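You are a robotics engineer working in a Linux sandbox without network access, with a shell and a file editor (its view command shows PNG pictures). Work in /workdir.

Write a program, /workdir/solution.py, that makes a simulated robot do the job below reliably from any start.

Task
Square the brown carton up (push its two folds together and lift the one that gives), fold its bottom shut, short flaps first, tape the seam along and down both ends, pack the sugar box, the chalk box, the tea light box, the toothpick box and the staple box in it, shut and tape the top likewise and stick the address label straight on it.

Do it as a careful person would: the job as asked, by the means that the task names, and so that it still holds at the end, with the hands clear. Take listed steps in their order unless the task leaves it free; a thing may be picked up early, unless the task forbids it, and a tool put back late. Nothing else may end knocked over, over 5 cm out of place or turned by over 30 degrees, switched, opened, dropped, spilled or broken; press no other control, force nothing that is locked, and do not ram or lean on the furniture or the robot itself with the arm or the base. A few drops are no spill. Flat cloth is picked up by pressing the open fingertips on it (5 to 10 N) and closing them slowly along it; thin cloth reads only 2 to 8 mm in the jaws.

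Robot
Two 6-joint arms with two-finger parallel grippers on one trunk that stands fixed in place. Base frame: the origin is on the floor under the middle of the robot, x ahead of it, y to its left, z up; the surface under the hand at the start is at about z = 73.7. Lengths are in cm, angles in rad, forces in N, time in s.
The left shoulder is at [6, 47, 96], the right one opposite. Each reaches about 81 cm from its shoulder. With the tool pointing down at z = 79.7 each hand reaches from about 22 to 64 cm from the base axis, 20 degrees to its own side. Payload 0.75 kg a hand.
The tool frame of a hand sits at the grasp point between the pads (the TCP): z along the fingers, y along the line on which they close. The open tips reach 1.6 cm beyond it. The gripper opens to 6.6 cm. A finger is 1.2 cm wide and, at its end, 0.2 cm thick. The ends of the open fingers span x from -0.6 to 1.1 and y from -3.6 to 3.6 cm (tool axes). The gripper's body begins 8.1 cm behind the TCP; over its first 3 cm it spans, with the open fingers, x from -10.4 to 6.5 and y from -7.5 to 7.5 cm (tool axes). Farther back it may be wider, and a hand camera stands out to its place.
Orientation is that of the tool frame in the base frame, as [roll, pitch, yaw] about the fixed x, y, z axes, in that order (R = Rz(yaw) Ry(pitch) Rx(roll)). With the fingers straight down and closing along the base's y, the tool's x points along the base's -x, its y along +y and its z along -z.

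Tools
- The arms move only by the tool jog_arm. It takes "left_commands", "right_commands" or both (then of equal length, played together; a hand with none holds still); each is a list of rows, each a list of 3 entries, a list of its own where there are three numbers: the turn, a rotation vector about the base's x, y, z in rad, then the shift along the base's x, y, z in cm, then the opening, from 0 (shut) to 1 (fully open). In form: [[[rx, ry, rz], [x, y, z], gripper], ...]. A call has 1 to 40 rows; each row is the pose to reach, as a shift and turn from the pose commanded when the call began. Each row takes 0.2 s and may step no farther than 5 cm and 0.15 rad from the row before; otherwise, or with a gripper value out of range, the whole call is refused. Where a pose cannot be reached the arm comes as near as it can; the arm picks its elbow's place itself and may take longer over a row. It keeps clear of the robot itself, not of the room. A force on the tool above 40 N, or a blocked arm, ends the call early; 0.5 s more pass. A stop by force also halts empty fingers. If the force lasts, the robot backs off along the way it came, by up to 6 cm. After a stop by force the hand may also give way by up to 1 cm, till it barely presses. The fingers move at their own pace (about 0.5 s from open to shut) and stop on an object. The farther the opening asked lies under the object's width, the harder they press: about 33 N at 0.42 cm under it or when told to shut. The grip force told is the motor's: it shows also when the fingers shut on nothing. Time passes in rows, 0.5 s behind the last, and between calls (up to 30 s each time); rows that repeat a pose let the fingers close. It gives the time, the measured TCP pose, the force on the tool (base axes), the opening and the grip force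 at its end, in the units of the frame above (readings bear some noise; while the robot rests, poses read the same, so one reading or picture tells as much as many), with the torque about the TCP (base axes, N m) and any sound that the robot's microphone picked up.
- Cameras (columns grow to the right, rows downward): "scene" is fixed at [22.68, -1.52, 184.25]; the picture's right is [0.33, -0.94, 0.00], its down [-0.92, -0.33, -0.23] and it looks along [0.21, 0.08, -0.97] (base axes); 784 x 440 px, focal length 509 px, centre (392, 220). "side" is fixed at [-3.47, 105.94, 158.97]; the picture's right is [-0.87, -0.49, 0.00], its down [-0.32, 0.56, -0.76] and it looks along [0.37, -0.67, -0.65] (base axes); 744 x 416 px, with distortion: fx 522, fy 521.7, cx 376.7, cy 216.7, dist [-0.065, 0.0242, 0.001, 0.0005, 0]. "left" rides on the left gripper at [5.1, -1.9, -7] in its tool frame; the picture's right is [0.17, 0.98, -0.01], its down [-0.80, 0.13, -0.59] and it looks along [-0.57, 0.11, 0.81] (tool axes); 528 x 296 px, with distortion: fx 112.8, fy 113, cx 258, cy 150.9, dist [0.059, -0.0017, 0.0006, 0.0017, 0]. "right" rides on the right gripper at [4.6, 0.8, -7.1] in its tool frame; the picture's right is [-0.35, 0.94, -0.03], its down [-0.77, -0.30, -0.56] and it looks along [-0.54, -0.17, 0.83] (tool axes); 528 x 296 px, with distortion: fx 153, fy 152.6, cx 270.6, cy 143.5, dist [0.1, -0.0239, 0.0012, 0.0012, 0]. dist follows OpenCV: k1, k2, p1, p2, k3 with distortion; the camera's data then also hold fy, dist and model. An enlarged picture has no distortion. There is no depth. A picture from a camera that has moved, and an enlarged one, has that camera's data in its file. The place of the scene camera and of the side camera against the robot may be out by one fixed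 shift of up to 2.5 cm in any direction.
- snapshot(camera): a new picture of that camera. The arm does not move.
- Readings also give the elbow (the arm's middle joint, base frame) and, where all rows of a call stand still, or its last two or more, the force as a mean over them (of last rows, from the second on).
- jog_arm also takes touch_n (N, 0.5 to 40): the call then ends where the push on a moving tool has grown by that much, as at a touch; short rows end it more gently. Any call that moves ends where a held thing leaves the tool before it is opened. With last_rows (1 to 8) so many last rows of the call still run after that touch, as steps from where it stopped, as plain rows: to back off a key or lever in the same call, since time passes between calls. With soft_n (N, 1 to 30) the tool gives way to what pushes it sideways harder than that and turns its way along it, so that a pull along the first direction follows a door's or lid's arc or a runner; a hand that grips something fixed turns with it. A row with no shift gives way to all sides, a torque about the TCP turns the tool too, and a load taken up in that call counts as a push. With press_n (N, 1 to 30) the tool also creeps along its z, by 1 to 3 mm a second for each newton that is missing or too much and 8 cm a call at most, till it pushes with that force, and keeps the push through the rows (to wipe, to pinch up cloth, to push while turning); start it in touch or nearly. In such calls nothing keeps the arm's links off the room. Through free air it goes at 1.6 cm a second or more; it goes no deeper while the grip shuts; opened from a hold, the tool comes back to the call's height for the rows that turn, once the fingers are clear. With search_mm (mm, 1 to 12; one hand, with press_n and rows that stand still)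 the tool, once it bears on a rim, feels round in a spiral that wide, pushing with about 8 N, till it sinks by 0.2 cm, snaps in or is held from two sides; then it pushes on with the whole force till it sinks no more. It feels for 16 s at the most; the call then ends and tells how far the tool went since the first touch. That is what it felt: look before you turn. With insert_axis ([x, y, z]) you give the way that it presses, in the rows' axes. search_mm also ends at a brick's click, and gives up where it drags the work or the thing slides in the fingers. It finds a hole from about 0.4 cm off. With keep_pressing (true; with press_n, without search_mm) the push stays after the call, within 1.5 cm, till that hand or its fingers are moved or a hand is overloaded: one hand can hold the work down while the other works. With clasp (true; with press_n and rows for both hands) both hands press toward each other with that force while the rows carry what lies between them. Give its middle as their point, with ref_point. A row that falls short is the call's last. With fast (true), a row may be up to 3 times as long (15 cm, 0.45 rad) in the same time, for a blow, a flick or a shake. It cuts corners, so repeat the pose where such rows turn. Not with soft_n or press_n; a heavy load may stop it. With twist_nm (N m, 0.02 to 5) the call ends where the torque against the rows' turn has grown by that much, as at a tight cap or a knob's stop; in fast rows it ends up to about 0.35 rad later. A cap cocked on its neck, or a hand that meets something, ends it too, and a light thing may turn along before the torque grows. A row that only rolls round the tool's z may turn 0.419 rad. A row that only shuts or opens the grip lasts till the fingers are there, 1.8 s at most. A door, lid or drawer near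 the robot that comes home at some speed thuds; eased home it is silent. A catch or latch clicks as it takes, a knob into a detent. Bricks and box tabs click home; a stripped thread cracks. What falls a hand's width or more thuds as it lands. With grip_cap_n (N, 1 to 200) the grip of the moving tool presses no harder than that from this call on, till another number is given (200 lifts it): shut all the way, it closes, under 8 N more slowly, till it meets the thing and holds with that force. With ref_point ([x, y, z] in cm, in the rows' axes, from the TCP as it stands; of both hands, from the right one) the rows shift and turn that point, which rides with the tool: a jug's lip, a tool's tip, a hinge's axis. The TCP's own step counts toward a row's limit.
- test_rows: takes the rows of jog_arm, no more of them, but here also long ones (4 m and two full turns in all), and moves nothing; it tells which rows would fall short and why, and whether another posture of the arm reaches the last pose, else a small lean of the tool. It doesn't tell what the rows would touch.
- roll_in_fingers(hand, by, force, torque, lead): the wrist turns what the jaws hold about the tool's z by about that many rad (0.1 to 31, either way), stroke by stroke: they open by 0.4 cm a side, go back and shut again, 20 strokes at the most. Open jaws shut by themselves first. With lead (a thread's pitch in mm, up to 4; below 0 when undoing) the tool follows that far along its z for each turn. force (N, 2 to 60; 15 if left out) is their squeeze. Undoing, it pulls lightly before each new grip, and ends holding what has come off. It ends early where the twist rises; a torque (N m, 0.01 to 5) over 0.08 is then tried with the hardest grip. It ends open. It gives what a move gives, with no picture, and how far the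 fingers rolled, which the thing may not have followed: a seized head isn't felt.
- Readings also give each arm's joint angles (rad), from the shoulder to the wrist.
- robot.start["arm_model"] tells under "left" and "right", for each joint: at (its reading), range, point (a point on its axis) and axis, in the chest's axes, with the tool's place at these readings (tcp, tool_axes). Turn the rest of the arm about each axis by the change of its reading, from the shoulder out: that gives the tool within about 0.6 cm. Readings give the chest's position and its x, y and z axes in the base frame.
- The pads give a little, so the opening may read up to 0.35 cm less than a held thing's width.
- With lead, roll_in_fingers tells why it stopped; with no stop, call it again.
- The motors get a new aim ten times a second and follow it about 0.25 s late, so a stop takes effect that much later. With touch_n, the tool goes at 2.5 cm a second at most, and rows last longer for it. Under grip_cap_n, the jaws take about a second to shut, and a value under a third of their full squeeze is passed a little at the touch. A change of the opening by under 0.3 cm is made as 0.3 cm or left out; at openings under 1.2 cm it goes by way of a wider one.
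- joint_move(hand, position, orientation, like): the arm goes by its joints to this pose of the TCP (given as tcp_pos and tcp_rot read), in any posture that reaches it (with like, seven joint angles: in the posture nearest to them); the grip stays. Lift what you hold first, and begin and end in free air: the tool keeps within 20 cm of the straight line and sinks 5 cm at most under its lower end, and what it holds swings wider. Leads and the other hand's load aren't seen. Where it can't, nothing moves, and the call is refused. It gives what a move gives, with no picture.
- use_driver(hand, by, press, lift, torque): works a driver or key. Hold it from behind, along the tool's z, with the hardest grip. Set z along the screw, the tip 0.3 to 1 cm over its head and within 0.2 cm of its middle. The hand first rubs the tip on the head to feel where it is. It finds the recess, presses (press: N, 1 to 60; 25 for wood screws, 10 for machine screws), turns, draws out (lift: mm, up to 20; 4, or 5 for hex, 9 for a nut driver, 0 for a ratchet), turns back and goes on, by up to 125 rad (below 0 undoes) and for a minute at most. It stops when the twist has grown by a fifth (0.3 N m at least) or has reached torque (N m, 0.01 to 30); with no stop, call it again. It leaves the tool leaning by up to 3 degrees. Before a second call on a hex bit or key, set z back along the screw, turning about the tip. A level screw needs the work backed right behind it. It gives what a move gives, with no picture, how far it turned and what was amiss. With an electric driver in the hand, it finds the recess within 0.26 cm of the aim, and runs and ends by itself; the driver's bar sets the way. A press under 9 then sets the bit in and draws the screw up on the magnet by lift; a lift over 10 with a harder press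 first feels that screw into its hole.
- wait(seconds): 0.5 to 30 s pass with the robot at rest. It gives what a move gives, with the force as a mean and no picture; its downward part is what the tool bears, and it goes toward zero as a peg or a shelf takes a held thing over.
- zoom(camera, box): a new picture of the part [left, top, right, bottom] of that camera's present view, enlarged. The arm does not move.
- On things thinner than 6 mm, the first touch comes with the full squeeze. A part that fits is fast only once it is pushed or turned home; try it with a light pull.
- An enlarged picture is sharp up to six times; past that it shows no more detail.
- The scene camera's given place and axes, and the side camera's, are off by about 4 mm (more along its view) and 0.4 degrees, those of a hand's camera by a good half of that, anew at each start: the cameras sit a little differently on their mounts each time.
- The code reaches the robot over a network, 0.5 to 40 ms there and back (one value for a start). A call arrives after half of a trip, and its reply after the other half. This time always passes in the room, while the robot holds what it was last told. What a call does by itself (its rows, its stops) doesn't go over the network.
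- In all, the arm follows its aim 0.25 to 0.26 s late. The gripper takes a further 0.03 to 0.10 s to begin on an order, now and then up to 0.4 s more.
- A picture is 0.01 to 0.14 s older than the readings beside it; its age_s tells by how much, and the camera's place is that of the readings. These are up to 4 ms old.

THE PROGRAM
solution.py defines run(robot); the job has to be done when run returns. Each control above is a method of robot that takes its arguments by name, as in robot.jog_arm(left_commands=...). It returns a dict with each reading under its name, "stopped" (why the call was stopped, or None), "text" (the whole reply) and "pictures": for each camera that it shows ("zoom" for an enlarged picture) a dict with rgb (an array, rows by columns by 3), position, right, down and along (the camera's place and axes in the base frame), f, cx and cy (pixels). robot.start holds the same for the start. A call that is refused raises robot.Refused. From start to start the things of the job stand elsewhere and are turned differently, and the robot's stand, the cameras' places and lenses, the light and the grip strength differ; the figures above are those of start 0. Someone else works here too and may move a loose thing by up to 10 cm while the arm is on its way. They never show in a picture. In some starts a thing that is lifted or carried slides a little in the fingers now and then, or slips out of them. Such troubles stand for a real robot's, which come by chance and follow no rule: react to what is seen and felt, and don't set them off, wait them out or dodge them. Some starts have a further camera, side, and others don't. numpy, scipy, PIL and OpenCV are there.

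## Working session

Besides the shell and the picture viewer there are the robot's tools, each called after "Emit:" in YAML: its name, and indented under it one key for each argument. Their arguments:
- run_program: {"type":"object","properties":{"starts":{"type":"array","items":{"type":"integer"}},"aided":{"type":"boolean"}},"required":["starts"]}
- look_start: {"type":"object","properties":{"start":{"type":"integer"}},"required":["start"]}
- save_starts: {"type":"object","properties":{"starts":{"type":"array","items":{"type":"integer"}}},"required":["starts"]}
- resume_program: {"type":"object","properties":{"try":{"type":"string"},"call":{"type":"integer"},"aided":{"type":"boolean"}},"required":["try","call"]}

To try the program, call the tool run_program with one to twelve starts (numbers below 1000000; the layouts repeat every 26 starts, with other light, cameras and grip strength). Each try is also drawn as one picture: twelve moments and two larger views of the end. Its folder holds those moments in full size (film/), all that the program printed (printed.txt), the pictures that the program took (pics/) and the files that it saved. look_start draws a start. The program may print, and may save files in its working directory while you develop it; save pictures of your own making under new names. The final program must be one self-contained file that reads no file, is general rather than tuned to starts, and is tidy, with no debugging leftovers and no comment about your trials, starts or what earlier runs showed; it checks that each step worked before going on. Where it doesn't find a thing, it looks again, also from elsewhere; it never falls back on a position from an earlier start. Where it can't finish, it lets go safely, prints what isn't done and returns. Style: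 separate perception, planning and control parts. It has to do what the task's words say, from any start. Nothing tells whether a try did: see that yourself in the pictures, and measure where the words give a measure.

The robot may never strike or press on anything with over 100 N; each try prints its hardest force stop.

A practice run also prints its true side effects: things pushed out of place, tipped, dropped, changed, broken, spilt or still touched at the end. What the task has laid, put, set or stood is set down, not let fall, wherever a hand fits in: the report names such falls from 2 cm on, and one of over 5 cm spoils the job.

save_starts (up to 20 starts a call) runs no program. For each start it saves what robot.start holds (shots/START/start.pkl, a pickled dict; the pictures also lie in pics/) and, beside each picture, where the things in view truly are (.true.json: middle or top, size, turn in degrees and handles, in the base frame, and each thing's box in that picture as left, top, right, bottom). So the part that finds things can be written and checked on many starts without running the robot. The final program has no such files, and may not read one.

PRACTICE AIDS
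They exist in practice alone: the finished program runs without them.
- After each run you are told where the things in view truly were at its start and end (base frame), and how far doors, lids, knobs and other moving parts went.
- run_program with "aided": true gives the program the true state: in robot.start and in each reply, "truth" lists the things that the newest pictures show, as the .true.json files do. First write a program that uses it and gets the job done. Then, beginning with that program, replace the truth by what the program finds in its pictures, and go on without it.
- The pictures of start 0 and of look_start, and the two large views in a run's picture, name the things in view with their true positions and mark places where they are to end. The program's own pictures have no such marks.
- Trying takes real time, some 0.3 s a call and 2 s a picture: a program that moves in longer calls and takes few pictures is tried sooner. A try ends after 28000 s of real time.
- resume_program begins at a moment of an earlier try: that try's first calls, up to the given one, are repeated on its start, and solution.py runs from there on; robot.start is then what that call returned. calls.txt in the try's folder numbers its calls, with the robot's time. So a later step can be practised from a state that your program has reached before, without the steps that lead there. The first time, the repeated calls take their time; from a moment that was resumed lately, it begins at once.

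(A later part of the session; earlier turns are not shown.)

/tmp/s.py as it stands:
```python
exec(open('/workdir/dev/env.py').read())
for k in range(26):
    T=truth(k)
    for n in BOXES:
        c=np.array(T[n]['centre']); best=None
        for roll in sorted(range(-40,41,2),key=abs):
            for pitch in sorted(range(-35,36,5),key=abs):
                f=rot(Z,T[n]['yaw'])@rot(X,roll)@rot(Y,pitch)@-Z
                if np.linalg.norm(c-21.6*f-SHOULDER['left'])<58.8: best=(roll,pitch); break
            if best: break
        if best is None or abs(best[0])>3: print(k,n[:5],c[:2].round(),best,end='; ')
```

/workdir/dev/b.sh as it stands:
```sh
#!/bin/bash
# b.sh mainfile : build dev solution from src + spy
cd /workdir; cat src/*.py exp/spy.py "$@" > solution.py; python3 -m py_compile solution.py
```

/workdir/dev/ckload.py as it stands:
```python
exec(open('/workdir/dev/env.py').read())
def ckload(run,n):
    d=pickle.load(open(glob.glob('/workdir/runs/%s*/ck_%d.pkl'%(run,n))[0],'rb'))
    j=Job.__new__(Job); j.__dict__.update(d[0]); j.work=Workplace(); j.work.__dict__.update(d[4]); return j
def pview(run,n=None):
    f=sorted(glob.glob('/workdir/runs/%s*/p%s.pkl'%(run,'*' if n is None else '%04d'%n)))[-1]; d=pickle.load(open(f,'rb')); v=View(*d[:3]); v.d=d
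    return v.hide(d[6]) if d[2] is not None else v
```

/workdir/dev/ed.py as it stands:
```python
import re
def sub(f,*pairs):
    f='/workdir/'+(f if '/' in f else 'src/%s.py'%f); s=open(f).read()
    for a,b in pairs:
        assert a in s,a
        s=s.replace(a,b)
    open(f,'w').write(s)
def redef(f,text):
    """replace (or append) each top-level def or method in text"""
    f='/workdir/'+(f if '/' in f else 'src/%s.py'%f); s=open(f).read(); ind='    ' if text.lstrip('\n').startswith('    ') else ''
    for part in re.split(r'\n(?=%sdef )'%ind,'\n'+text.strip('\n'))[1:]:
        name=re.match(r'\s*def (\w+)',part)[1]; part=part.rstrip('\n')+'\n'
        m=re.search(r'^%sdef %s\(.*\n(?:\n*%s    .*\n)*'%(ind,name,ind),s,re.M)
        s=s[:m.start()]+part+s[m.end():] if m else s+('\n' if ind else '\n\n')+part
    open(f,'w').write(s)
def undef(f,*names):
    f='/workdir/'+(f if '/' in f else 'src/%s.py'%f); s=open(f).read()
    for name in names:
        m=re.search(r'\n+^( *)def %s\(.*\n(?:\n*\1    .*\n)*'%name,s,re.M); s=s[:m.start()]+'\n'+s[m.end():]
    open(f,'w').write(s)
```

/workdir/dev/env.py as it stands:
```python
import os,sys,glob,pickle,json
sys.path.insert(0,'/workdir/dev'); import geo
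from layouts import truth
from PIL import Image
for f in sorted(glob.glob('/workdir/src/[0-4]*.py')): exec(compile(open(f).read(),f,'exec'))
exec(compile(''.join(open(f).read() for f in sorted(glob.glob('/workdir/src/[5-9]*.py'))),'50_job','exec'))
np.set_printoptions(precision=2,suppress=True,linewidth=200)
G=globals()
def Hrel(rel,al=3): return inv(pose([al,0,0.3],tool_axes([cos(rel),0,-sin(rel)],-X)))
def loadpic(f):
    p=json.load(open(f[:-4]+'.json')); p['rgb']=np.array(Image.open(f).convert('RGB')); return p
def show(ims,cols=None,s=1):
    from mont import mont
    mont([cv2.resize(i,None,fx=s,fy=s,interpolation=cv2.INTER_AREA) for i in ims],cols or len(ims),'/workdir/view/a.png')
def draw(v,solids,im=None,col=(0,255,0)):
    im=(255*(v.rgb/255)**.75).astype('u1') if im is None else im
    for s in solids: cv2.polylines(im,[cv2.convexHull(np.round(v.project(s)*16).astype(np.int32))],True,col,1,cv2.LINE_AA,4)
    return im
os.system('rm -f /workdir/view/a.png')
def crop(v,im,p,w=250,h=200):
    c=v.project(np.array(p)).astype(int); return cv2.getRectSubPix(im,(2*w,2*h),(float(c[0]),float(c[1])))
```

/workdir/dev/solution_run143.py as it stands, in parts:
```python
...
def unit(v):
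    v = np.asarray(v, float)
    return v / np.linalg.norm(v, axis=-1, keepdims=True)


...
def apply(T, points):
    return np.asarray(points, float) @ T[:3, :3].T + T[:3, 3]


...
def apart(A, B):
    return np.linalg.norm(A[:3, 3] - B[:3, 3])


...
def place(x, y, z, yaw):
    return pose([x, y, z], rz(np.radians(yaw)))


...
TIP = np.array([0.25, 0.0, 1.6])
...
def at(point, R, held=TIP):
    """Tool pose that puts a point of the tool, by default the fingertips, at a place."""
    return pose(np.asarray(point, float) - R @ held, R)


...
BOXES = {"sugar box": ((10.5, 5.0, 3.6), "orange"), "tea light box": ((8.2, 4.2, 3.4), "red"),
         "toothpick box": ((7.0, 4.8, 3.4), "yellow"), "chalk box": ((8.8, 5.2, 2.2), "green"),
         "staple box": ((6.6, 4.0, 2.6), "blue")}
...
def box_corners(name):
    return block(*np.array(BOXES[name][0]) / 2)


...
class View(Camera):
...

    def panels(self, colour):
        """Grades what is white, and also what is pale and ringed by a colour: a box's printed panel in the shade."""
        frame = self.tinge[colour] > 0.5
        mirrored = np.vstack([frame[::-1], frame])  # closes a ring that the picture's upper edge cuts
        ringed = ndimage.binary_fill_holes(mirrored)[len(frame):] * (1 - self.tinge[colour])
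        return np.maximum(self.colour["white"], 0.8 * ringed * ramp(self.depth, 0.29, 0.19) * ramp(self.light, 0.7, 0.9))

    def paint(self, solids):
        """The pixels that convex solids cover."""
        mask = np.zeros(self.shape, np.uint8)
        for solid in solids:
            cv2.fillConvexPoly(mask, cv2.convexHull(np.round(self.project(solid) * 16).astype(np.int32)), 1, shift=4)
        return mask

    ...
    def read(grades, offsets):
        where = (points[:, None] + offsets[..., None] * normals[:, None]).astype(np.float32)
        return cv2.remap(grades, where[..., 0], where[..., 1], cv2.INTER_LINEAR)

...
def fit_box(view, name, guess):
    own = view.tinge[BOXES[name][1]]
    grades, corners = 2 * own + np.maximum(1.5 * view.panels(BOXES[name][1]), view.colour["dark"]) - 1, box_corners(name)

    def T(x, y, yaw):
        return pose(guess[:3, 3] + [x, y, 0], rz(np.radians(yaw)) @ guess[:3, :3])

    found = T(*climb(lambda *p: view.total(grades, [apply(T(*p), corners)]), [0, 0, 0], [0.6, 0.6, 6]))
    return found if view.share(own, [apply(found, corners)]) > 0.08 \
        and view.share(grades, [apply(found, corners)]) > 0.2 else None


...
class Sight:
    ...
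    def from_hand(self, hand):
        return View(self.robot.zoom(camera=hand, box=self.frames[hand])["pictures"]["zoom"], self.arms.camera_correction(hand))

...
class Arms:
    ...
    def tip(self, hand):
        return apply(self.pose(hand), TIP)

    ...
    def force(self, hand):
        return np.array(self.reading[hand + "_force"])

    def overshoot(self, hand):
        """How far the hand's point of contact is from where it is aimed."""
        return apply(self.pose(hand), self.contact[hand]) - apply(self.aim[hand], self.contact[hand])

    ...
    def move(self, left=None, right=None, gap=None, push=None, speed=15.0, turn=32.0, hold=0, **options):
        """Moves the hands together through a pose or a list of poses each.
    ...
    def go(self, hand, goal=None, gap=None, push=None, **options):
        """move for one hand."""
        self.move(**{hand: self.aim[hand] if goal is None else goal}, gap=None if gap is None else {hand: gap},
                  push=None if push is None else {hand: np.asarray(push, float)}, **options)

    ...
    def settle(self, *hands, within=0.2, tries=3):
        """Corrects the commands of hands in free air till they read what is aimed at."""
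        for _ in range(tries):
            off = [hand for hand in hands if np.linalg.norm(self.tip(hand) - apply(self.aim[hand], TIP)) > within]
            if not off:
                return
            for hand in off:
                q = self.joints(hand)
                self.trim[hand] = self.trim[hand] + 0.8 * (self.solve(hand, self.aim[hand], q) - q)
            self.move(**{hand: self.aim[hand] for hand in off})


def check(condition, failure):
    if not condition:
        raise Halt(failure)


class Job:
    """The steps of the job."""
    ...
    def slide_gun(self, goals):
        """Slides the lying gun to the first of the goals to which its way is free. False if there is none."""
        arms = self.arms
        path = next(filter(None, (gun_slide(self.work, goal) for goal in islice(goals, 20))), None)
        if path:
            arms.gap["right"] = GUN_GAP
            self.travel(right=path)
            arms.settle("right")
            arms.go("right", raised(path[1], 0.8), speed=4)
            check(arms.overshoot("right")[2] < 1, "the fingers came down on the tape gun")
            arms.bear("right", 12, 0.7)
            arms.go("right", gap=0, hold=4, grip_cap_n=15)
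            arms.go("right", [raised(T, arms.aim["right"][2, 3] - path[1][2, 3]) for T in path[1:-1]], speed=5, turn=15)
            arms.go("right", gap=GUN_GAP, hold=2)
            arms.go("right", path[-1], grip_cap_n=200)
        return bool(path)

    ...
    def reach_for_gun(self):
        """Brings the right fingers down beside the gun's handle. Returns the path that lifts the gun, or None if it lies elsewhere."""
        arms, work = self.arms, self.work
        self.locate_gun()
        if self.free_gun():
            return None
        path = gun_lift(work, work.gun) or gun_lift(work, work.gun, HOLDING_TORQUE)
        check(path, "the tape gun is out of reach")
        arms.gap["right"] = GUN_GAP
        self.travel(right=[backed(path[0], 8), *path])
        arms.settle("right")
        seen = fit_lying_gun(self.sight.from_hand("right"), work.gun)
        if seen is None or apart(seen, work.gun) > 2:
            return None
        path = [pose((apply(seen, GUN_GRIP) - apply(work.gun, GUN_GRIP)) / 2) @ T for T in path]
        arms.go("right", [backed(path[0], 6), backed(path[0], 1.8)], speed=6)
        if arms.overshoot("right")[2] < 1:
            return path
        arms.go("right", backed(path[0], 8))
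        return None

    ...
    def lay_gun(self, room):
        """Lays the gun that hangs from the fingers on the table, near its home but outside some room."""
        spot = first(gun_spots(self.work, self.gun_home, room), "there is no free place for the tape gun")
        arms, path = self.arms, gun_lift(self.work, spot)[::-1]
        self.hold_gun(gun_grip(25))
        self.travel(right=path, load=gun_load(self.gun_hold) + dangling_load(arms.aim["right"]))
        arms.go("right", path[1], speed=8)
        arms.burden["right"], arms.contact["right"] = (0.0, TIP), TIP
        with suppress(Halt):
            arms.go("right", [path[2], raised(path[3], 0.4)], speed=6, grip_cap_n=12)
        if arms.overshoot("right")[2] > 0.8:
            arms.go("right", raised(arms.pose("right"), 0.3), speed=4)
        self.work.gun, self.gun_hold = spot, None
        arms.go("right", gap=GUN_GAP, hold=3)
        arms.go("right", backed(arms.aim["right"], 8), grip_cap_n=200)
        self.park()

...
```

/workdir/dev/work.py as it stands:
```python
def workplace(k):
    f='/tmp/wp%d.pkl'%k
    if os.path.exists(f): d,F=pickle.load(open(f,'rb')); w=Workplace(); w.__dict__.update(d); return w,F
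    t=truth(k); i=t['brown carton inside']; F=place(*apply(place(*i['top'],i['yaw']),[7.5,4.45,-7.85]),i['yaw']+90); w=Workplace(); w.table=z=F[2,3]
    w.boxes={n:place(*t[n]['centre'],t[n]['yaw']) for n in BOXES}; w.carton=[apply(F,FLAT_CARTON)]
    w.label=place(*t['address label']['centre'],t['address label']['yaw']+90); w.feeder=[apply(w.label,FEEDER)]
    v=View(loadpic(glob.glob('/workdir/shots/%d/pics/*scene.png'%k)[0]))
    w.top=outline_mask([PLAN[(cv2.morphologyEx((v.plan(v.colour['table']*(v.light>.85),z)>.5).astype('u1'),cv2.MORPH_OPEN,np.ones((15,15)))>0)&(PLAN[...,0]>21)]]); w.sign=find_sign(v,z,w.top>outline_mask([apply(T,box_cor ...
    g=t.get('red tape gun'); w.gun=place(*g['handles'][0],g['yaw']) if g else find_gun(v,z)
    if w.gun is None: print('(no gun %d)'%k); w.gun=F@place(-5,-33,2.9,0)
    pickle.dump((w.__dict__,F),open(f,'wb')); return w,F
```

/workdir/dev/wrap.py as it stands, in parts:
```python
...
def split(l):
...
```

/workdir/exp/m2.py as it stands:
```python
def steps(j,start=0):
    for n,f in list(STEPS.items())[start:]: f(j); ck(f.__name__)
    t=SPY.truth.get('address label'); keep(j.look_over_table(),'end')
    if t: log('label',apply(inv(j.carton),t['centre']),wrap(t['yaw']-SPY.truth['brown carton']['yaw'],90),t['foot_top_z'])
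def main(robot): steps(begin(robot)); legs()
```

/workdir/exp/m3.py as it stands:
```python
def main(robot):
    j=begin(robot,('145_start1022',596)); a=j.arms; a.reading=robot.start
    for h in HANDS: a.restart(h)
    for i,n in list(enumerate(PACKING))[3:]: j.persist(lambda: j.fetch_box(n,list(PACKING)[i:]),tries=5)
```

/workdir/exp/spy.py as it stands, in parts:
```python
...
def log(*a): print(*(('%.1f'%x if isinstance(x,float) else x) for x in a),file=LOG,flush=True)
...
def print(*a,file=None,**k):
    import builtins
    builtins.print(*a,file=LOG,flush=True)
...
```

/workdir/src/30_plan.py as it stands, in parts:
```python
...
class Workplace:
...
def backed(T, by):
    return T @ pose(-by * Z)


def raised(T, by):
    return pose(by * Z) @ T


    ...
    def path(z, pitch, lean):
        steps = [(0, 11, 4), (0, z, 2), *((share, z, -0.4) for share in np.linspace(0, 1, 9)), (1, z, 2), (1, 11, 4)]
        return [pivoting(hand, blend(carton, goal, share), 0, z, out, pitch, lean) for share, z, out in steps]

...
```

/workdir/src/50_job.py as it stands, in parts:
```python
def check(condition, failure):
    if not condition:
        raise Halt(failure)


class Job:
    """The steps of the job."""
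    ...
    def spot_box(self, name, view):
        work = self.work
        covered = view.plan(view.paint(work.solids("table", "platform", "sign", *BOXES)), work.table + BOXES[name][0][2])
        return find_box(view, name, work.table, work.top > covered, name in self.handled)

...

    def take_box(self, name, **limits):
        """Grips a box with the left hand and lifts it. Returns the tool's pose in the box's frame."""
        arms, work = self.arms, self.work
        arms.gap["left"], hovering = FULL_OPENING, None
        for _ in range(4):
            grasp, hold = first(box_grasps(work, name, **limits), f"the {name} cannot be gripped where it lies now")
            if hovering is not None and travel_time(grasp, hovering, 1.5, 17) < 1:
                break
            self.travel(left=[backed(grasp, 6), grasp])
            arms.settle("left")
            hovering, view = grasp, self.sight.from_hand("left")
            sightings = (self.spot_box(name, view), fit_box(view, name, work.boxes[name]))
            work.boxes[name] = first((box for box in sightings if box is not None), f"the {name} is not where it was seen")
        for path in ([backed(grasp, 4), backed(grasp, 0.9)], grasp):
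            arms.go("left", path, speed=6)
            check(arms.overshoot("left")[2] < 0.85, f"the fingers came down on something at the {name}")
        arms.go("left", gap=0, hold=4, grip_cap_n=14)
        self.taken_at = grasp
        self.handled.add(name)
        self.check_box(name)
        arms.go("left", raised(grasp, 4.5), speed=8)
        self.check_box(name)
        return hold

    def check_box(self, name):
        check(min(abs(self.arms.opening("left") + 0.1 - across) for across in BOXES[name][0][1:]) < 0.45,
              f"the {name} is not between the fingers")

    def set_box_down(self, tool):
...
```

```bash
cd /workdir && head -30 runs/146_start1022/log.txt | cut -d'|' -f1 | cut -c1-200
```

```text
#597 
#598 
#606 l [59.4  6.  80.1] e [-0.3 -0.4  0.2] F [-9  6  0] o 0.0 
#607 l [59.8  6.4 80. ] e [ 0.1 -0.   0.1] F [-5  4  2] o 0.0 
#608 l [59.7  6.6 76.3] e [ 0.   0.2 -0.1] F [ 0 -1  2] o 0.0 
#609 l [59.8  6.6 76.3] e [ 0.1  0.2 -0.1] F [-5  3  5] o 0.0 
#610 l [59.8  6.6 76.3] e [0.1 0.2 0. ] F [-1  1  6] o 0.0 
#611 l [59.8  6.6 76.3] e [0.1 0.2 0.2] F [-1  1  6] o 0.0 
#612 l [56.   9.4 76.3] e [0.3 0.  0.2] F [ 8 -6  2] o 0.0 
#613 l [55.9  9.5 80.9] e [ 0.2  0.1 -0. ] F [ 1 -2 -3] o 0.0 
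#614 l [ 10.   76.  105.9] e [-0.  -0.  -0.1] F [2 4 1] o 0.0 
#628 l [55.1  8.6 80.5] e [-0.3 -0.4  0.2] F [-5  4  1] o 6.6 
#629 l [55.7  9.1 80.4] e [0.2 0.  0.1] F [-3  3  2] o 6.6 
#630 l [55.7  9.1 80.4] e [0.2 0.  0.1] F [-3  2  1] o 6.6 
#631 l [55.5  9.1 80.1] e [ 0.   0.1 -0.1] F [-4  3  1] o 6.6 
Trying again: the chalk box is not where it was seen.
#633 l [55.4  9.4 79.8] e [-0.1  0.3 -0.4] F [-6  4  1] o 6.6 r [  9.9 -76.  106.1] e [ 0.  0. -0.] F [ 0  0 -1] o 0.0 
#634 l [55.4  9.4 79.8] e [-0.1  0.3 -0.4] F [-5  5  0] o 6.6 
#635 l [52.9  9.8 91.2] e [-0.2  0.1 -0.2] F [ 2  0 -4] o 6.6 
#636 l [ 10.  76. 106.] e [-0.  0.  0.] F [1 4 1] o 6.6 
#644 l [55.2  8.8 80.3] e [-0.3 -0.3  0.1] F [-4  4  1] o 6.6 
#645 l [55.5  8.9 80.4] e [ 0.  -0.1  0.2] F [-4  4  1] o 6.6 
#646 l [55.5  9.  80.2] e [ 0.1 -0.1 -0. ] F [-6  6  1] o 6.6 
Trying again: the chalk box is not where it was seen.
#648 l [55.6  8.9 80.2] e [ 0.1 -0.  -0. ] F [-6  5  1] o 6.6 r [  9.9 -76.  106.1] e [0. 0. 0.] F [ 0 -3  0] o 0.0 
#649 l [55.6  8.9 80.2] e [ 0.1 -0.  -0. ] F [-6  4  1] o 6.6 
#650 l [53.3  9.9 91.6] e [0.2 0.2 0.1] F [ 1 -1 -2] o 6.6 
#651 l [  9.9  76.1 105.9] e [-0.1  0.1 -0.1] F [0 5 1] o 6.6 
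#659 l [55.2  8.7 80.4] e [-0.3 -0.4  0.1] F [-4  3  1] o 6.6 
#660 l [55.7  9.1 80.5] e [0.2 0.  0.2] F [-3  3  1] o 6.6 
```

```bash
cd /workdir && ls runs/146_start1022/p*.pkl | head -8 | tr '\n' ' '; cat > /tmp/a.py <<'E'
exec(open('/workdir/dev/ckload.py').read())
j=ckload('145_start1022',596); w=j.work
v=pview('146_start1022',632); n='chalk box'; print(v.grey)
T=place(58.1,8.6,w.table+1.1,-4); w.boxes={n:T}
print(j.spot_box(n,v),fit_box(v,n,T))
g=np.dstack([v.colour['dark'],v.tinge['green'],v.panels('green')])
show([draw(v,[apply(T,box_corners(n))]),(255*g).astype('u1')])
E
python3 /tmp/a.py
```

```text
runs/146_start1022/p0604.pkl runs/146_start1022/p0605.pkl runs/146_start1022/p0620.pkl runs/146_start1022/p0626.pkl runs/146_start1022/p0627.pkl runs/146_start1022/p0632.pkl runs/146_start1022/p0642.pkl runs/146_start1022/p0643.pkl [ 98.2   97.92 101.91]
None None
```

View /workdir/view/a.png

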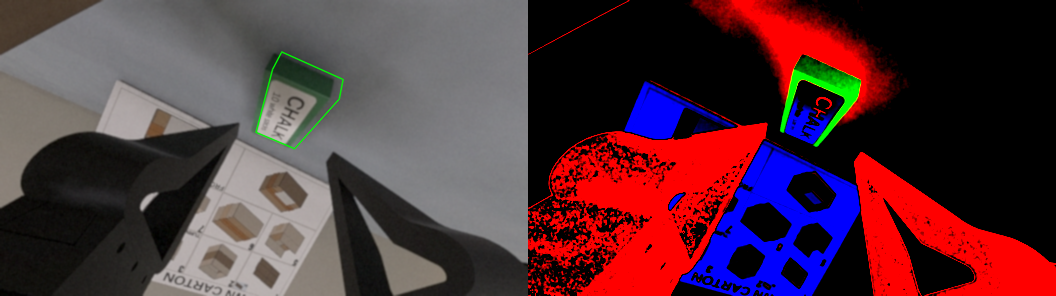

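```bash
cd /workdir && cat dev/handbox.py; cat > /tmp/e.py <<'E'
exec(open('/workdir/dev/ed.py').read())
sub('20_sight',('''    def panels(self, colour):
        """Grades what is white, and also what is pale and ringed by a colour: a box's printed panel in the shade."""
        frame = self.tinge[colour] > 0.5
''','''    def panels(self, colour, within=()):
        """Grades what is white, and also what is pale and ringed by a colour: a box's printed panel in the shade.

        Within the given solids, the ring may have gaps.
        """
        frame = (self.tinge[colour] > 0.5).astype(np.uint8)
        if (frame * self.paint(within)).any():
            cv2.fillConvexPoly(frame, cv2.convexHull(cv2.findNonZero(frame * self.paint(within))), 1)
'''),('''    own = view.tinge[BOXES[name][1]]
    grades, corners = 2 * own + np.maximum(1.5 * view.panels(BOXES[name][1]), view.colour["dark"]) - 1, box_corners(name)
''','''    own, corners = view.tinge[BOXES[name][1]], box_corners(name)
    grades = 2 * own + np.maximum(1.5 * view.panels(BOXES[name][1], [apply(guess, 1.2 * corners)]), view.colour["dark"]) - 1
'''))
E
python3 dev/handbox.py 140 141 145 146 > /tmp/h0.txt; python3 /tmp/e.py && python3 dev/handbox.py 140 141 145 146 > /tmp/h1.txt; wc -l /tmp/h?.txt; tail -12 /tmp/h0.txt | cut -c1-200; echo; tail -12 /tmp/h1.txt | cut -c1-200
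```

```text
# evaluates the hand camera's box sightings on saved pictures
exec(open('/workdir/dev/ckload.py').read())
_s=search; M=[]
def search(*a): r=_s(*a); M.append(r[0]); return r
E=[]
for d in sorted(sum((glob.glob('/workdir/runs/%s_*'%r) for r in sys.argv[1:]),[])):
    run=d.split('/')[-1]; cks=sorted(int(f.split('_')[-1][:-4]) for f in glob.glob(d+'/ck_*.pkl'))
    if not cks: continue
    j=ckload(run,cks[0]); j.work.carton=[]; j.work.gun=None
    for f in sorted(glob.glob(d+'/p0*.pkl')):
        n=int(f[-8:-4])
        if n<cks[0] or os.path.getsize(f)>7e5: continue
        D=pickle.load(open(f,'rb'))
        if D[2] is not None: continue
        tip=apply(D[7]['left'],[0,0,6]); near=[k for k in BOXES if k in D[3] and np.linalg.norm(D[3][k]['centre']-tip)<3.5]
        if not near: continue
        v=View(*D[:3]); t=D[3][near[0]]; M.clear(); b=j.spot_box(near[0],v); g=place(*tip[:2],t['centre'][2]+.3,t['yaw']+3); c=fit_box(v,near[0],g)
        E.append((M[0],run,n,near[0],None if b is None else round(np.linalg.norm(b[:2,3]-t['centre'][:2]),1),None if c is None or b is None else round(np.linalg.norm(c[:2,3]-b[:2,3]),1)))
print(len(E)); print(*['%.2f %s %s %s %s %s'%e for e in sorted(E)[:10]],sep='\n'); print([e[1:] for e in E if e[5] is None or e[5]>.8 or e[4]>2.2])
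 12 /tmp/h0.txt
 12 /tmp/h1.txt
 24 total
163
0.70 140_start1007 66 staple box 0.8 0.2
0.70 140_start1006 609 staple box 0.5 0.1
0.72 140_start1006 590 staple box 0.5 0.1
0.72 140_start1006 535 staple box 0.5 0.1
0.72 140_start1006 443 sugar box 0.5 0.1
0.72 140_start1006 554 staple box 0.5 0.1
0.73 140_start1006 573 staple box 0.5 0.1
0.73 145_start1022 526 chalk box 0.6 0.3
0.73 141_start1010 441 chalk box 0.9 0.3
0.75 140_start1002 533 staple box 0.6 0.1
[]

163
0.70 140_start1007 66 staple box 0.8 0.3
0.70 140_start1006 609 staple box 0.5 0.1
0.72 140_start1006 590 staple box 0.5 0.1
0.72 140_start1006 535 staple box 0.5 0.1
0.72 140_start1006 443 sugar box 0.5 0.1
0.72 140_start1006 554 staple box 0.5 0.1
0.73 140_start1006 573 staple box 0.5 0.1
0.73 145_start1022 526 chalk box 0.6 0.2
0.73 141_start1010 441 chalk box 1.0 0.3
0.75 140_start1002 533 staple box 0.7 0.1
[]
```

```bash
cd /workdir && python3 /tmp/a.py && dev/b.sh exp/m2.py exp/m3.py
```

```text
[ 98.2   97.92 101.91]
None [[ 1.    0.08  0.   58.04]
 [-0.08  1.    0.    8.03]
 [ 0.    0.    1.   74.81]
 [ 0.    0.    0.    1.  ]]
```

Emit:
resume_program:
  try: "143_start1022"
  call: 522
  aided: true

```text
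start 1022: the program ran to its end; ended at 1226 s after 165 calls; force stops 0; side effects: none; picture: runs/147_start1022/film.png
truly, at the start (base frame, cm): sugar box middle [36.2, 35.0, 75.6], turned 71.0 degrees; brown carton inside top [31.1, 13.2, 81.7], turned -95.0 degrees; chalk box middle [64.1, 14.6, 74.9], turned -6.0 degrees; tea light box middle [54.4, 24.1, 75.5], turned -22.0 degrees; toothpick box middle [67.4, 27.3, 75.5], turned 80.0 degrees; staple box middle [48.9, 48.4, 75.1], turned 83.0 degrees; address label middle [35.0, -40.8, 81.3], turned -79.0 degrees; brown carton back bottom flap middle [25.5, -1.4, 74.9], turned to 0.0 degrees (shut 90.0, open 0.0); brown carton back wall middle [34.4, -2.1, 74.9], turned to 178.0 degrees (shut 90.0, open 0.0); brown carton back top flap middle [43.3, -2.8, 74.9], turned to 0.0 degrees (shut 90.0, open 0.0); brown carton front bottom flap middle [26.7, 13.6, 74.0], turned to 0.0 degrees (shut 90.0, open 0.0); brown carton left bottom flap middle [27.3, 16.5, 74.7], turned to 0.0 degrees (shut 90.0, open 0.0); brown carton left wall middle [35.8, 15.9, 74.7], turned to 2.0 degrees (shut 90.0, open 0.0); brown carton front top flap middle [44.4, 12.2, 74.0], turned to 0.0 degrees (shut 90.0, open 0.0); brown carton left top flap middle [44.3, 15.2, 74.7], turned to 0.0 degrees (shut 90.0, open 0.0); red tape gun middle [44.7, -23.9, 76.7], turned -18.0 degrees
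truly, at the end (base frame, cm): brown carton middle [42.6, 5.8, 79.1], turned -40.0 degrees; sugar box middle [36.7, -0.8, 76.0], turned 50.0 degrees; brown carton inside top [37.6, -0.1, 74.6], turned -40.0 degrees; chalk box middle [37.2, -0.2, 78.9], turned -130.0 degrees; tea light box middle [42.1, -5.1, 76.3], turned -129.0 degrees; toothpick box middle [30.4, 4.5, 76.3], turned 47.0 degrees; staple box middle [38.4, 1.3, 81.3], turned -131.0 degrees; address label middle [35.0, -40.8, 81.3], turned -79.0 degrees
truly, parts that move: brown carton back bottom flap turns from 90 (shut) to 0 (open) degrees: 0 at the start, 0 to 90.1 on the way, 90.1 at the end; brown carton back wall turns from 90 (shut) to 0 (open) degrees: 178 at the start, 87.7 to 178 on the way, 87.7 at the end; brown carton back top flap turns from 90 (shut) to 0 (open) degrees: 0 at the start, -57.8 to 0 on the way, -57.8 at the end; brown carton front bottom flap turns from 90 (shut) to 0 (open) degrees: 0 at the start, 0 to 90.1 on the way, 90.1 at the end; brown carton left bottom flap turns from 90 (shut) to 0 (open) degrees: 0 at the start, 0 to 89.8 on the way, 89.8 at the end; brown carton left wall turns from 90 (shut) to 0 (open) degrees: 2 at the start, 2 to 92.3 on the way, 92.3 at the end; brown carton front top flap turns from 90 (shut) to 0 (open) degrees: 0 at the start, -1.4 to 0 on the way, -1.4 at the end; brown carton left top flap turns from 90 (shut) to 0 (open) degrees: 0 at the start, -0.9 to 0 on the way, -0.9 at the end
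```

```bash
cd /workdir && grep -v "^#" runs/147_start1022/log.txt | cut -c1-200; for r in 141_start1014 141_start1018; do grep -B6 "came down" runs/$r/log.txt | cut -d'|' -f1; done; grep -c "came down" runs/1[34]*/log.txt | grep -v ":0"
```

```text
  !683 stopped in row 3 (left hand): the held thing left the tool; the commanded pose is now the 
Trying again: stopped in row 3 (left hand): the held thing left the tool.
  !702 stopped in row 5 (left hand): the held thing left the tool; the commanded pose is now the 
Trying again: stopped in row 5 (left hand): the held thing left the tool.
#321 l [ 10.   75.9 105.9] e [ 0.  -0.1 -0.1] F [1 4 1] o 4.0 r [ 10.1 -76.  106. ] e [ 0.1  0.  -0. ] F [ 1 -4  1] o 0.0 
#333 l [52.9 38.3 80.4] e [ 0.3 -0.5  0. ] F [-5  1  1] o 6.6 
#334 l [52.7 38.6 79.9] e [ 0.2 -0.2 -0.4] F [4 0 0] o 6.6 
#335 l [52.5 38.8 79.7] e [-0.1  0.  -0.6] F [ 6 -1 -1] o 6.6 
#336 l [52.5 38.9 80.3] e [ 0.   0.1 -0.1] F [ 7 -1 -2] o 6.6 
#338 l [52.5 39.1 76.4] e [-0.3  0.4  1.1] F [0 0 2] o 6.6 
Trying again: the fingers came down on something at the toothpick box.
#391 l [ 10.2  76.  106.1] e [ 0.2 -0.   0.1] F [1 5 2] o 6.6 
#405 l [64.7 38.1 82.5] e [ 0.1 -0.4  0.2] F [-11   1   1] o 6.6 
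#406 l [64.4 38.6 81.2] e [-0.2  0.  -1.1] F [ 6 -1 -1] o 6.6 
#407 l [64.3 38.6 81.7] e [-0.2  0.  -0.6] F [-3  0 -3] o 6.6 
#408 l [64.4 38.7 81.8] e [-0.1  0.1 -0.5] F [ 2  0 -3] o 6.6 
#410 l [64.4 38.2 77.9] e [0.2 0.3 1.4] F [1 0 2] o 6.6 
Trying again: the fingers came down on something at the sugar box.
runs/131_start29/log.txt:16
runs/138_start110/log.txt:1
runs/138_start36/log.txt:1
runs/138_start59/log.txt:1
runs/141_start1014/log.txt:1
runs/141_start1018/log.txt:1
```

```bash
cd /workdir && cat > /tmp/e.py <<'E'
exec(open('/workdir/dev/ed.py').read())
sub('40_arms',('''        """Corrects the commands of hands in free air till they read what is aimed at."""
        for _ in range(tries):
            off = [hand for hand in hands if np.linalg.norm(self.tip(hand) - apply(self.aim[hand], TIP)) > within]
''','''        """Corrects the commands of hands till they read what is aimed at, unless something holds them off."""
        for _ in range(tries):
            errors = {hand: self.tip(hand) - apply(self.aim[hand], TIP) for hand in hands}
            off = [hand for hand, error in errors.items() if np.linalg.norm(error) > within and self.force(hand) @ unit(error) < 9]
'''),('''            self.move(**{hand: self.aim[hand] for hand in off})
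''','''            self.move(**{hand: self.aim[hand] for hand in off})

    def descend(self, hand, path, speed):
        """Lowers a hand along a path. False if it comes down on something."""
        self.go(hand, path, speed=speed)
        if self.overshoot(hand)[2] > 0.6:
            self.settle(hand, within=0.6, tries=2)
        return self.overshoot(hand)[2] < 0.85
'''))
sub('50_job',('''            arms.go("left", path, speed=6)
            check(arms.overshoot("left")[2] < 0.85, f"the''','''            check(arms.descend("left", path, 6), f"the'''))
sub('52_job_tape',('''            arms.go("right", raised(path[1], 0.8), speed=4)
            check(arms.overshoot("right")[2] < 1, "the''','''            check(arms.descend("right", raised(path[1], 0.8), 4), "the'''),('''        arms.go("right", [backed(path[0], 6), backed(path[0], 1.8)], speed=6)
        if arms.overshoot("right")[2] < 1:
''','''        if arms.descend("right", [backed(path[0], 6), backed(path[0], 1.8)], 6):
'''))
sub('56_job_label',('''        arms.go("right", path[1], speed=8)
        arms.settle("right")
''','''        arms.go("right", path[1], speed=8)
        arms.settle("right")
        check(arms.force("right")[2] < 12, "the fingers came down on something at the label")
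'''))
E
python3 /tmp/e.py; python3 - <<'E'
# force along the error in free air, from logs: rows where a hand is open 6.6 / 4.8 and high over the table
import re,glob,numpy as np
A=[];G=[]
for f in glob.glob('/workdir/runs/14[0-5]*/log.txt'):
    prev=None
    for l in open(f):
        for h,p,e,F,o in re.findall(r'([lr]) \[([^]]*)\] e \[([^]]*)\] F \[([^]]*)\] o ([\d.]+)',l):
            p,e,F=(np.array(x.split(),float) for x in (p,e,F))
            if h=='l' and o=='6.6' and 79.5<p[2]<84 and p[1]>20 and np.linalg.norm(e)>.2: A.append(F@e/np.linalg.norm(e))
            if h=='r' and o=='4.8' and p[2]<80 and e[2]>.6 and prev is not None and prev>p[2]+2: G.append((f[14:-8],l.split()[0],p[2],e[2],F[2]))
            if h=='r': prev=p[2]
print(len(A),np.percentile(A,[50,90,99,100])); print(*G,sep='\n')
E
python3 - <<'E'
import glob,re
f=sorted(glob.glob('/workdir/runs/143_start1025/pics/*.png')); print(len(f))
E
grep -n "wait" runs/143_start1025/calls.txt | tail -9 | tr '\n' ' '
```

```text
171 [0.48507125 2.67261242 5.1306108  6.26099034]
('140_start1008', '#211', np.float64(77.2), np.float64(1.1), np.float64(0.0))
148
58:58 123.1 s wait 107:107 207.9 s wait 132:132 288.0 s wait 143:143 325.5 s wait 168:168 399.3 s wait 298:298 701.9 s wait 486:486 1018.0 s wait 498:498 1059.6 s wait 523:523 1134.7 s wait 
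```

```bash
cd /workdir && ls runs/143_start1025/pics/*.png | xargs -n1 basename | cut -d_ -f1 | tr '\n' ' '; echo; ls runs/143_start1025/film; awk '$1>395 && $1<480' runs/143_start1025/calls.txt | awk '{printf "%s:%s%s ",$1,$2,substr($4,1,1)}'; echo; awk '$4=="zoom"{n++; if($1>405&&$1<460) printf "%d=%d ",$1,n}' runs/143_start1025/calls.txt
```

```text
000 000 000 000 005 006 007 008 012 015 019 023 026 030 033 037 041 046 050 053 057 061 064 068 072 075 076 077 078 079 083 095 132 150 163 176 205 206 207 208 209 210 213 223 229 230 238 256 275 287 298 299 302 315 332 346 347 348 349 350 351 353 377 378 379 380 381 382 383 384 385 390 401 402 403 404 405 410 432 433 434 435 436 437 438 439 440 443 459 460 461 462 463 464 465 466 467 472 492 493 494 495 496 497 498 499 500 505 523 524 525 526 527 541 552 579 580 581 582 583 584 587 596 602 603 611 627 646 658 667 668 679 680 681 682 683 693 694 731 732 733 734 735 736 748 749 750 751 
00_0s.png
01_59s.png
02_115s.png
03_175s.png
04_244s.png
05_346s.png
06_536s.png
07_741s.png
08_967s.png
09_1137s.png
10_1331s.png
11_1491s.png
396:865.9j 397:865.9z 398:867.9j 399:868.5j 400:870.9j 401:872.0j 402:874.3j 403:878.5j 404:880.6j 405:882.9j 406:883.6j 407:884.3j 408:885.0j 409:886.1j 410:889.4j 411:897.2j 412:897.2z 413:897.2z 414:897.3z 415:897.3z 416:897.4z 417:897.4z 418:897.5z 419:897.5z 420:897.6z 421:903.9j 422:904.7j 423:905.4j 424:906.1j 425:906.1z 426:908.2j 427:908.9j 428:911.2j 429:912.3j 430:914.6j 431:919.7j 432:921.6j 433:922.3j 434:923.0j 435:923.7j 436:925.6j 437:926.3j 438:927.0j 439:927.7j 440:928.4j 441:929.5j 442:932.4j 443:940.2j 444:940.2z 445:940.3z 446:940.3z 447:940.3z 448:940.4z 449:940.4z 450:940.5z 451:940.5z 452:940.6z 453:947.3j 454:948.0j 455:948.7j 456:949.4j 457:949.4z 458:951.4j 459:952.2j 460:955.1j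 461:956.2j 462:958.1j 463:966.9j 464:969.2j 465:971.1j 466:971.8j 467:973.3j 468:974.0j 469:974.7j 470:975.4j 471:976.5j 472:979.2j 473:987.0j 474:987.0z 475:987.0z 476:987.0z 477:987.1z 478:987.2z 479:996.7j 
412=85 413=86 414=87 415=88 416=89 417=90 418=91 419=92 420=93 425=94 444=95 445=96 446=97 447=98 448=99 449=100 450=101 451=102 452=103 457=104 
```

```bash
cd /workdir && python3 - <<'E'
from PIL import Image
a=[Image.open('/workdir/runs/143_start1025/pics/%d_zoom.png'%n).convert('RGB').resize((400,225)) for n in (472,497,499,464,498,500)]
im=Image.new('RGB',(1200,450))
for i,x in enumerate(a): im.paste(x,(400*(i%3),225*(i//3)))
im.save('/workdir/view/a.png')
E
```

```text
(no output)
```

View /workdir/view/a.png

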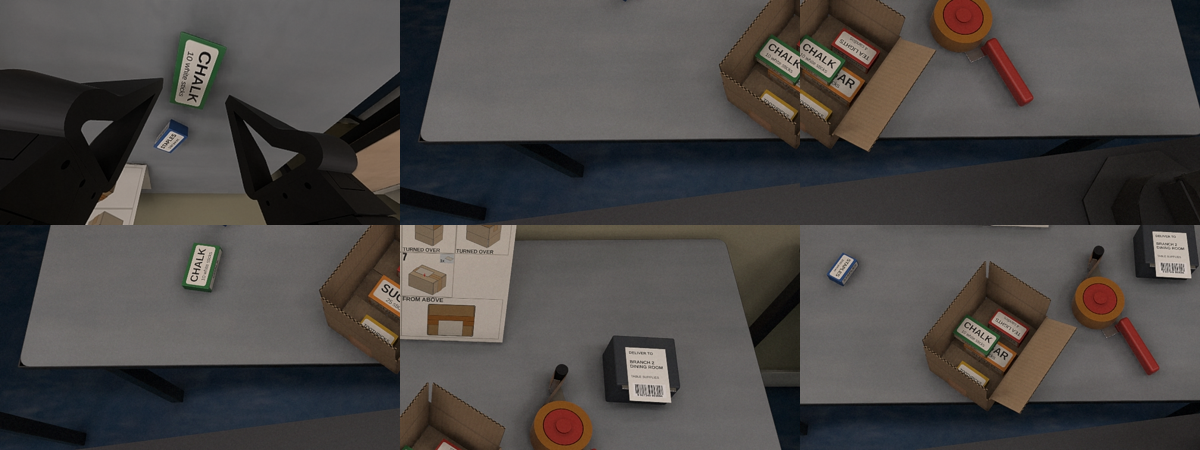

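```bash
cd /workdir && cat > /tmp/e.py <<'E'
exec(open('/workdir/dev/ed.py').read())
sub('50_job',('''    def take_box(self, name, **limits):
        """Grips a box with the left hand and lifts it. Returns the tool's pose in the box's frame."""
''','''    def reach_for_box(self, name, limits):
        """Brings the open left fingers down round a box. Returns the tool's pose, and that in the box's frame."""
'''),('''at the {name}")
        arms.go("left", gap=0, hold=4, grip_cap_n=14)
''','''at the {name}")
        return grasp, hold

    def take_box(self, name, **limits):
        """Grips a box with the left hand and lifts it. Returns the tool's pose in the box's frame."""
        arms, boxes = self.arms, self.work.boxes
        grasp, hold = self.reach_for_box(name, limits)
        seen = fit_box(self.sight.from_hand("left"), name, boxes[name])
        if seen is None or apart(seen, boxes[name]) > 1.5:
            arms.go("left", backed(grasp, 6), speed=8)
            grasp, hold = self.reach_for_box(name, limits)
        arms.go("left", gap=0, hold=4, grip_cap_n=14)
'''))
E
python3 /tmp/e.py; grep -n "LOW" exp/spy.py | cut -c1-220; cat dev/s.sh; cat >> exp/spy.py <<'E'
_rfb,_tb=Job.reach_for_box,Job.take_box
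def _rfb2(self,name,limits):
    SPY.reaches+=1
    if SPY.reaches>1: log('LOW relook',name,'#%d'%SPY.n)
    return _rfb(self,name,limits)
def _tb2(self,name,**k):
    SPY.reaches=0; return _tb(self,name,**k)
Job.reach_for_box,Job.take_box=_rfb2,_tb2
E
dev/b.sh exp/m2.py && python3 dev/dry2.py 'whole(j)' 3 | tail -3
```

```text
150:    if r<0.11: log('LOW tape %.2f #%d'%(r,SPY.n))
154:    if r<0.25: log('LOW show %s %.2f #%d'%(n,r,SPY.n))
158:    if r[1]<lim: log('LOW agreed %d/%d #%d'%(r[1],lim,SPY.n))
162:    if s<0.55: log('LOW label %.2f #%d'%(s,SPY.n))
#!/bin/bash
# s.sh : compact log
W=${W:-175} /workdir/dev/g.sh "$@" | sed "s/heard: //" | uniq | tr '\n' ';' | sed -E 's/\|( (bb|fb|lb|rb)(90|89|91)| lw8[5-9]| lw9[0-4])*/|/g; s/; ![0-9]+ rip//g; s/; ![0-9]+ snap/S/g; s/CK //g; s/<run_path>.//g; s/[(]\x27([a-z_<>]+)\x27, [0-9]+[)],?/\1/g; s/ t=[0-9]+//g; s/the force on the tool passed its limit at//g; s/ [(]the read[^;]*//g; s/Trying again: stopped[^;]*/again/g; s/Trying again/again/g; s/out of reach, approached as far as the arm can: row [0-9]+//g; s/MOVED#[0-9]+ brown carton [[][^]]*[]] [[][^]]*8[5-7][.0-9]*[]];//g; s/;runs/\nruns/g'; echo
FAIL [('persist', 74), ('attempt', 919), ('open_carton', 332), ('touch_folds', 298), ('persist', 74), ('make_room', 282), ('set_box_aside', 246), ('_tb2', 18)] TypeError: 'function' object is not subscriptable
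3 1 calls 6s
```

```bash
cd /workdir && grep -n "_tb\b\|_tb2\|_rfb\|from_hand\|fit_box" exp/spy.py dev/dry2.py | cut -c1-220
```

```text
exp/spy.py:79:    except Exception: log('FAIL',[(f.name,f.lineno) for f in traceback.extract_tb(sys.exc_info()[2])][2:9],traceback.format_exc().strip().split("\n")[-1])
exp/spy.py:143:        j.travel(**{h:[T]}); j.arms.call('wait',seconds=.5); v=j.sight.from_hand(h); j.park()
exp/spy.py:164:_rfb,_tb=Job.reach_for_box,Job.take_box
exp/spy.py:165:def _rfb2(self,name,limits):
exp/spy.py:168:    return _rfb(self,name,limits)
exp/spy.py:169:def _tb2(self,name,**k):
exp/spy.py:170:    SPY.reaches=0; return _tb(self,name,**k)
exp/spy.py:171:Job.reach_for_box,Job.take_box=_rfb2,_tb2
dev/dry2.py:46:    except Exception: print('FAIL',[(f.name,f.lineno) for f in traceback.extract_tb(sys.exc_info()[2])][4:12],traceback.format_exc().strip().split("\n")[-1])
```

```bash
cd /workdir && sed -n 1,44p dev/dry2.py | cut -c1-260
```

```text
"""dry2.py 'j.step();...' k... : runs job steps on a fake robot"""
exec(open('/workdir/dev/env.py').read()); exec(open('/workdir/dev/work.py').read())
import traceback,types
class Fake:
    Refused=Exception
    def __init__(s):
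        s.T=both(parked); s.q=both(lambda h:inverse(h,s.T[h])); s.g=both(lambda h:6.6); s.n=0; s.t=0; s.warn={}; s.start=s.read()
    def read(s):
        r=dict(text='',stopped=None,clock=s.t)
        for h in HANDS: r.update({h+'_tcp_pos':s.T[h][:3,3],h+'_tcp_rot':Rotation.from_matrix(s.T[h][:3,:3]).as_euler('xyz'),h+'_joint angles':np.insert(s.q[h]*MIRROR[h],2,0),h+'_opening':s.g[h],h+'_force':[0,0,30]})
        return r
    def joint_move(s,hand,position,orientation,like): s.T[hand]=pose(position,Rotation.from_euler('xyz',orientation).as_matrix()); return s.read()
    def wait(s,seconds): s.t+=seconds; return s.read()
    def jog_arm(s,**k):
        s.n+=1; who=[f.name for f in traceback.extract_stack() if '50_' in f.filename and f.name not in('travel','<lambda>','<genexpr>')][-1:]
        for h in HANDS:
            O=s.T[h]
            for r,p,g in k.get(h+'_commands',[]):
                T=pose(O[:3,3]+p,Rotation.from_rotvec(r).as_matrix()@O[:3,:3]); assert travel_time(s.T[h],T,5,8.59)<=1,('row too long',s.q[h],inverse(h,T,s.q[h]))
                q=inverse(h,T,s.q[h]); m=np.minimum(q-JOINT_LOW,JOINT_HIGH-q)
                if m.min()<0.02: s.warn[(*who,h[0],'j%d'%m.argmin())]=round(m.min(),2)
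                tq=shoulder_torque(h,q,j.arms.burden[h])
                if tq>10.7: s.warn[(*who,h[0],'tq')]=max(round(tq,1),s.warn.get((*who,h[0],'tq'),0))
                if q[2]<0.42: s.warn[(*who,h[0],'elbow')]=min(round(q[2],2),s.warn.get((*who,h[0],'elbow'),9))
                if np.abs(q-s.q[h]).max()>0.5: s.warn[(*who,h[0],'jump#%d'%s.n)]=(s.q[h][3:],q[3:])
                c=distance(lattice(arm_solids(h,q,6.6*g)[:-2],3),[PLATFORM]+j.work.sign+j.work.feeder)
                if c<0.3: s.warn[(*who,h[0],'hit')]=min(round(c,1),s.warn.get((*who,h[0],'hit'),9))
                s.T[h],s.q[h],s.g[h]=T,q,g*6.6
        s.t+=0.5+0.2*max(len(k.get(h+'_commands',[])) for h in HANDS); return s.read()
class NoSight:
    def __init__(s,*a): pass
    def __getattr__(s,n): return lambda *a,**k:s
Sight=NoSight; check=lambda *a:None
fit_carton=lambda v,g,shape,sp:(g,[0]*len(sp)); fit_arm=lambda *a:(np.zeros(6),pose(),pose()); find_box=lambda v,n,*a:j.work.boxes[n]
Job.flat_unmoved=lambda s:True; Job.survey=lambda s:s.park()
_r,_g=raking,gun_slide
def raking(w,n): p=_r(w,n); w.boxes[n]=pose((p[4]-p[1])[:3,3]*[.85,.85,0])@w.boxes[n]; return p
def gun_slide(w,F):
    p=_g(w,F)
    if p: print('%s%.0f'%('hb'[int(p[1][2,3]>F[2,3]+2)],apart(p[0],p[-1])),end=' '); w.gun=F
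    return p
if os.path.exists('/workdir/dev/dry_more.py'): exec(open('/workdir/dev/dry_more.py').read())
for k in map(int,sys.argv[2:]):
    r=Fake(); j=Job(r); j.work,j.flat=workplace(k); j.gun_home=j.work.gun
```

```bash
cd /workdir && sed -i 's/find_box=lambda v,n,\*a/fit_box=find_box=lambda v,n,*a/; s/^def raking(w,n): p=_r(w,n); w.boxes\[n\]=\(.*\); return p/def raking(w,n): p=_r(w,n); w.boxes[n]=\1 if p else w.boxes[n]; return p/' dev/dry2.py && python3 dev/dry2.py 'whole(j)' 3 | tail -3 && dev/b.sh exp/m2.py
```

```text
h6 P47,-9,45 P50,-10,48 S41,6,53 b31 3 452 calls 1229s overbend/l/jump#51=(array([-1.38,  0.25, -0.01]), array([-0.88,  0.27, -0.52])) overbend/r/elbow=0.41 park/r/elbow=0.41 upend/r/jump#59=(array([-1.87,  0.21,  2.06]), array([-1.28,  0.21,  1.48])) lift_gun/r/tq=10.7 pack_box/l/tq=10.9
```

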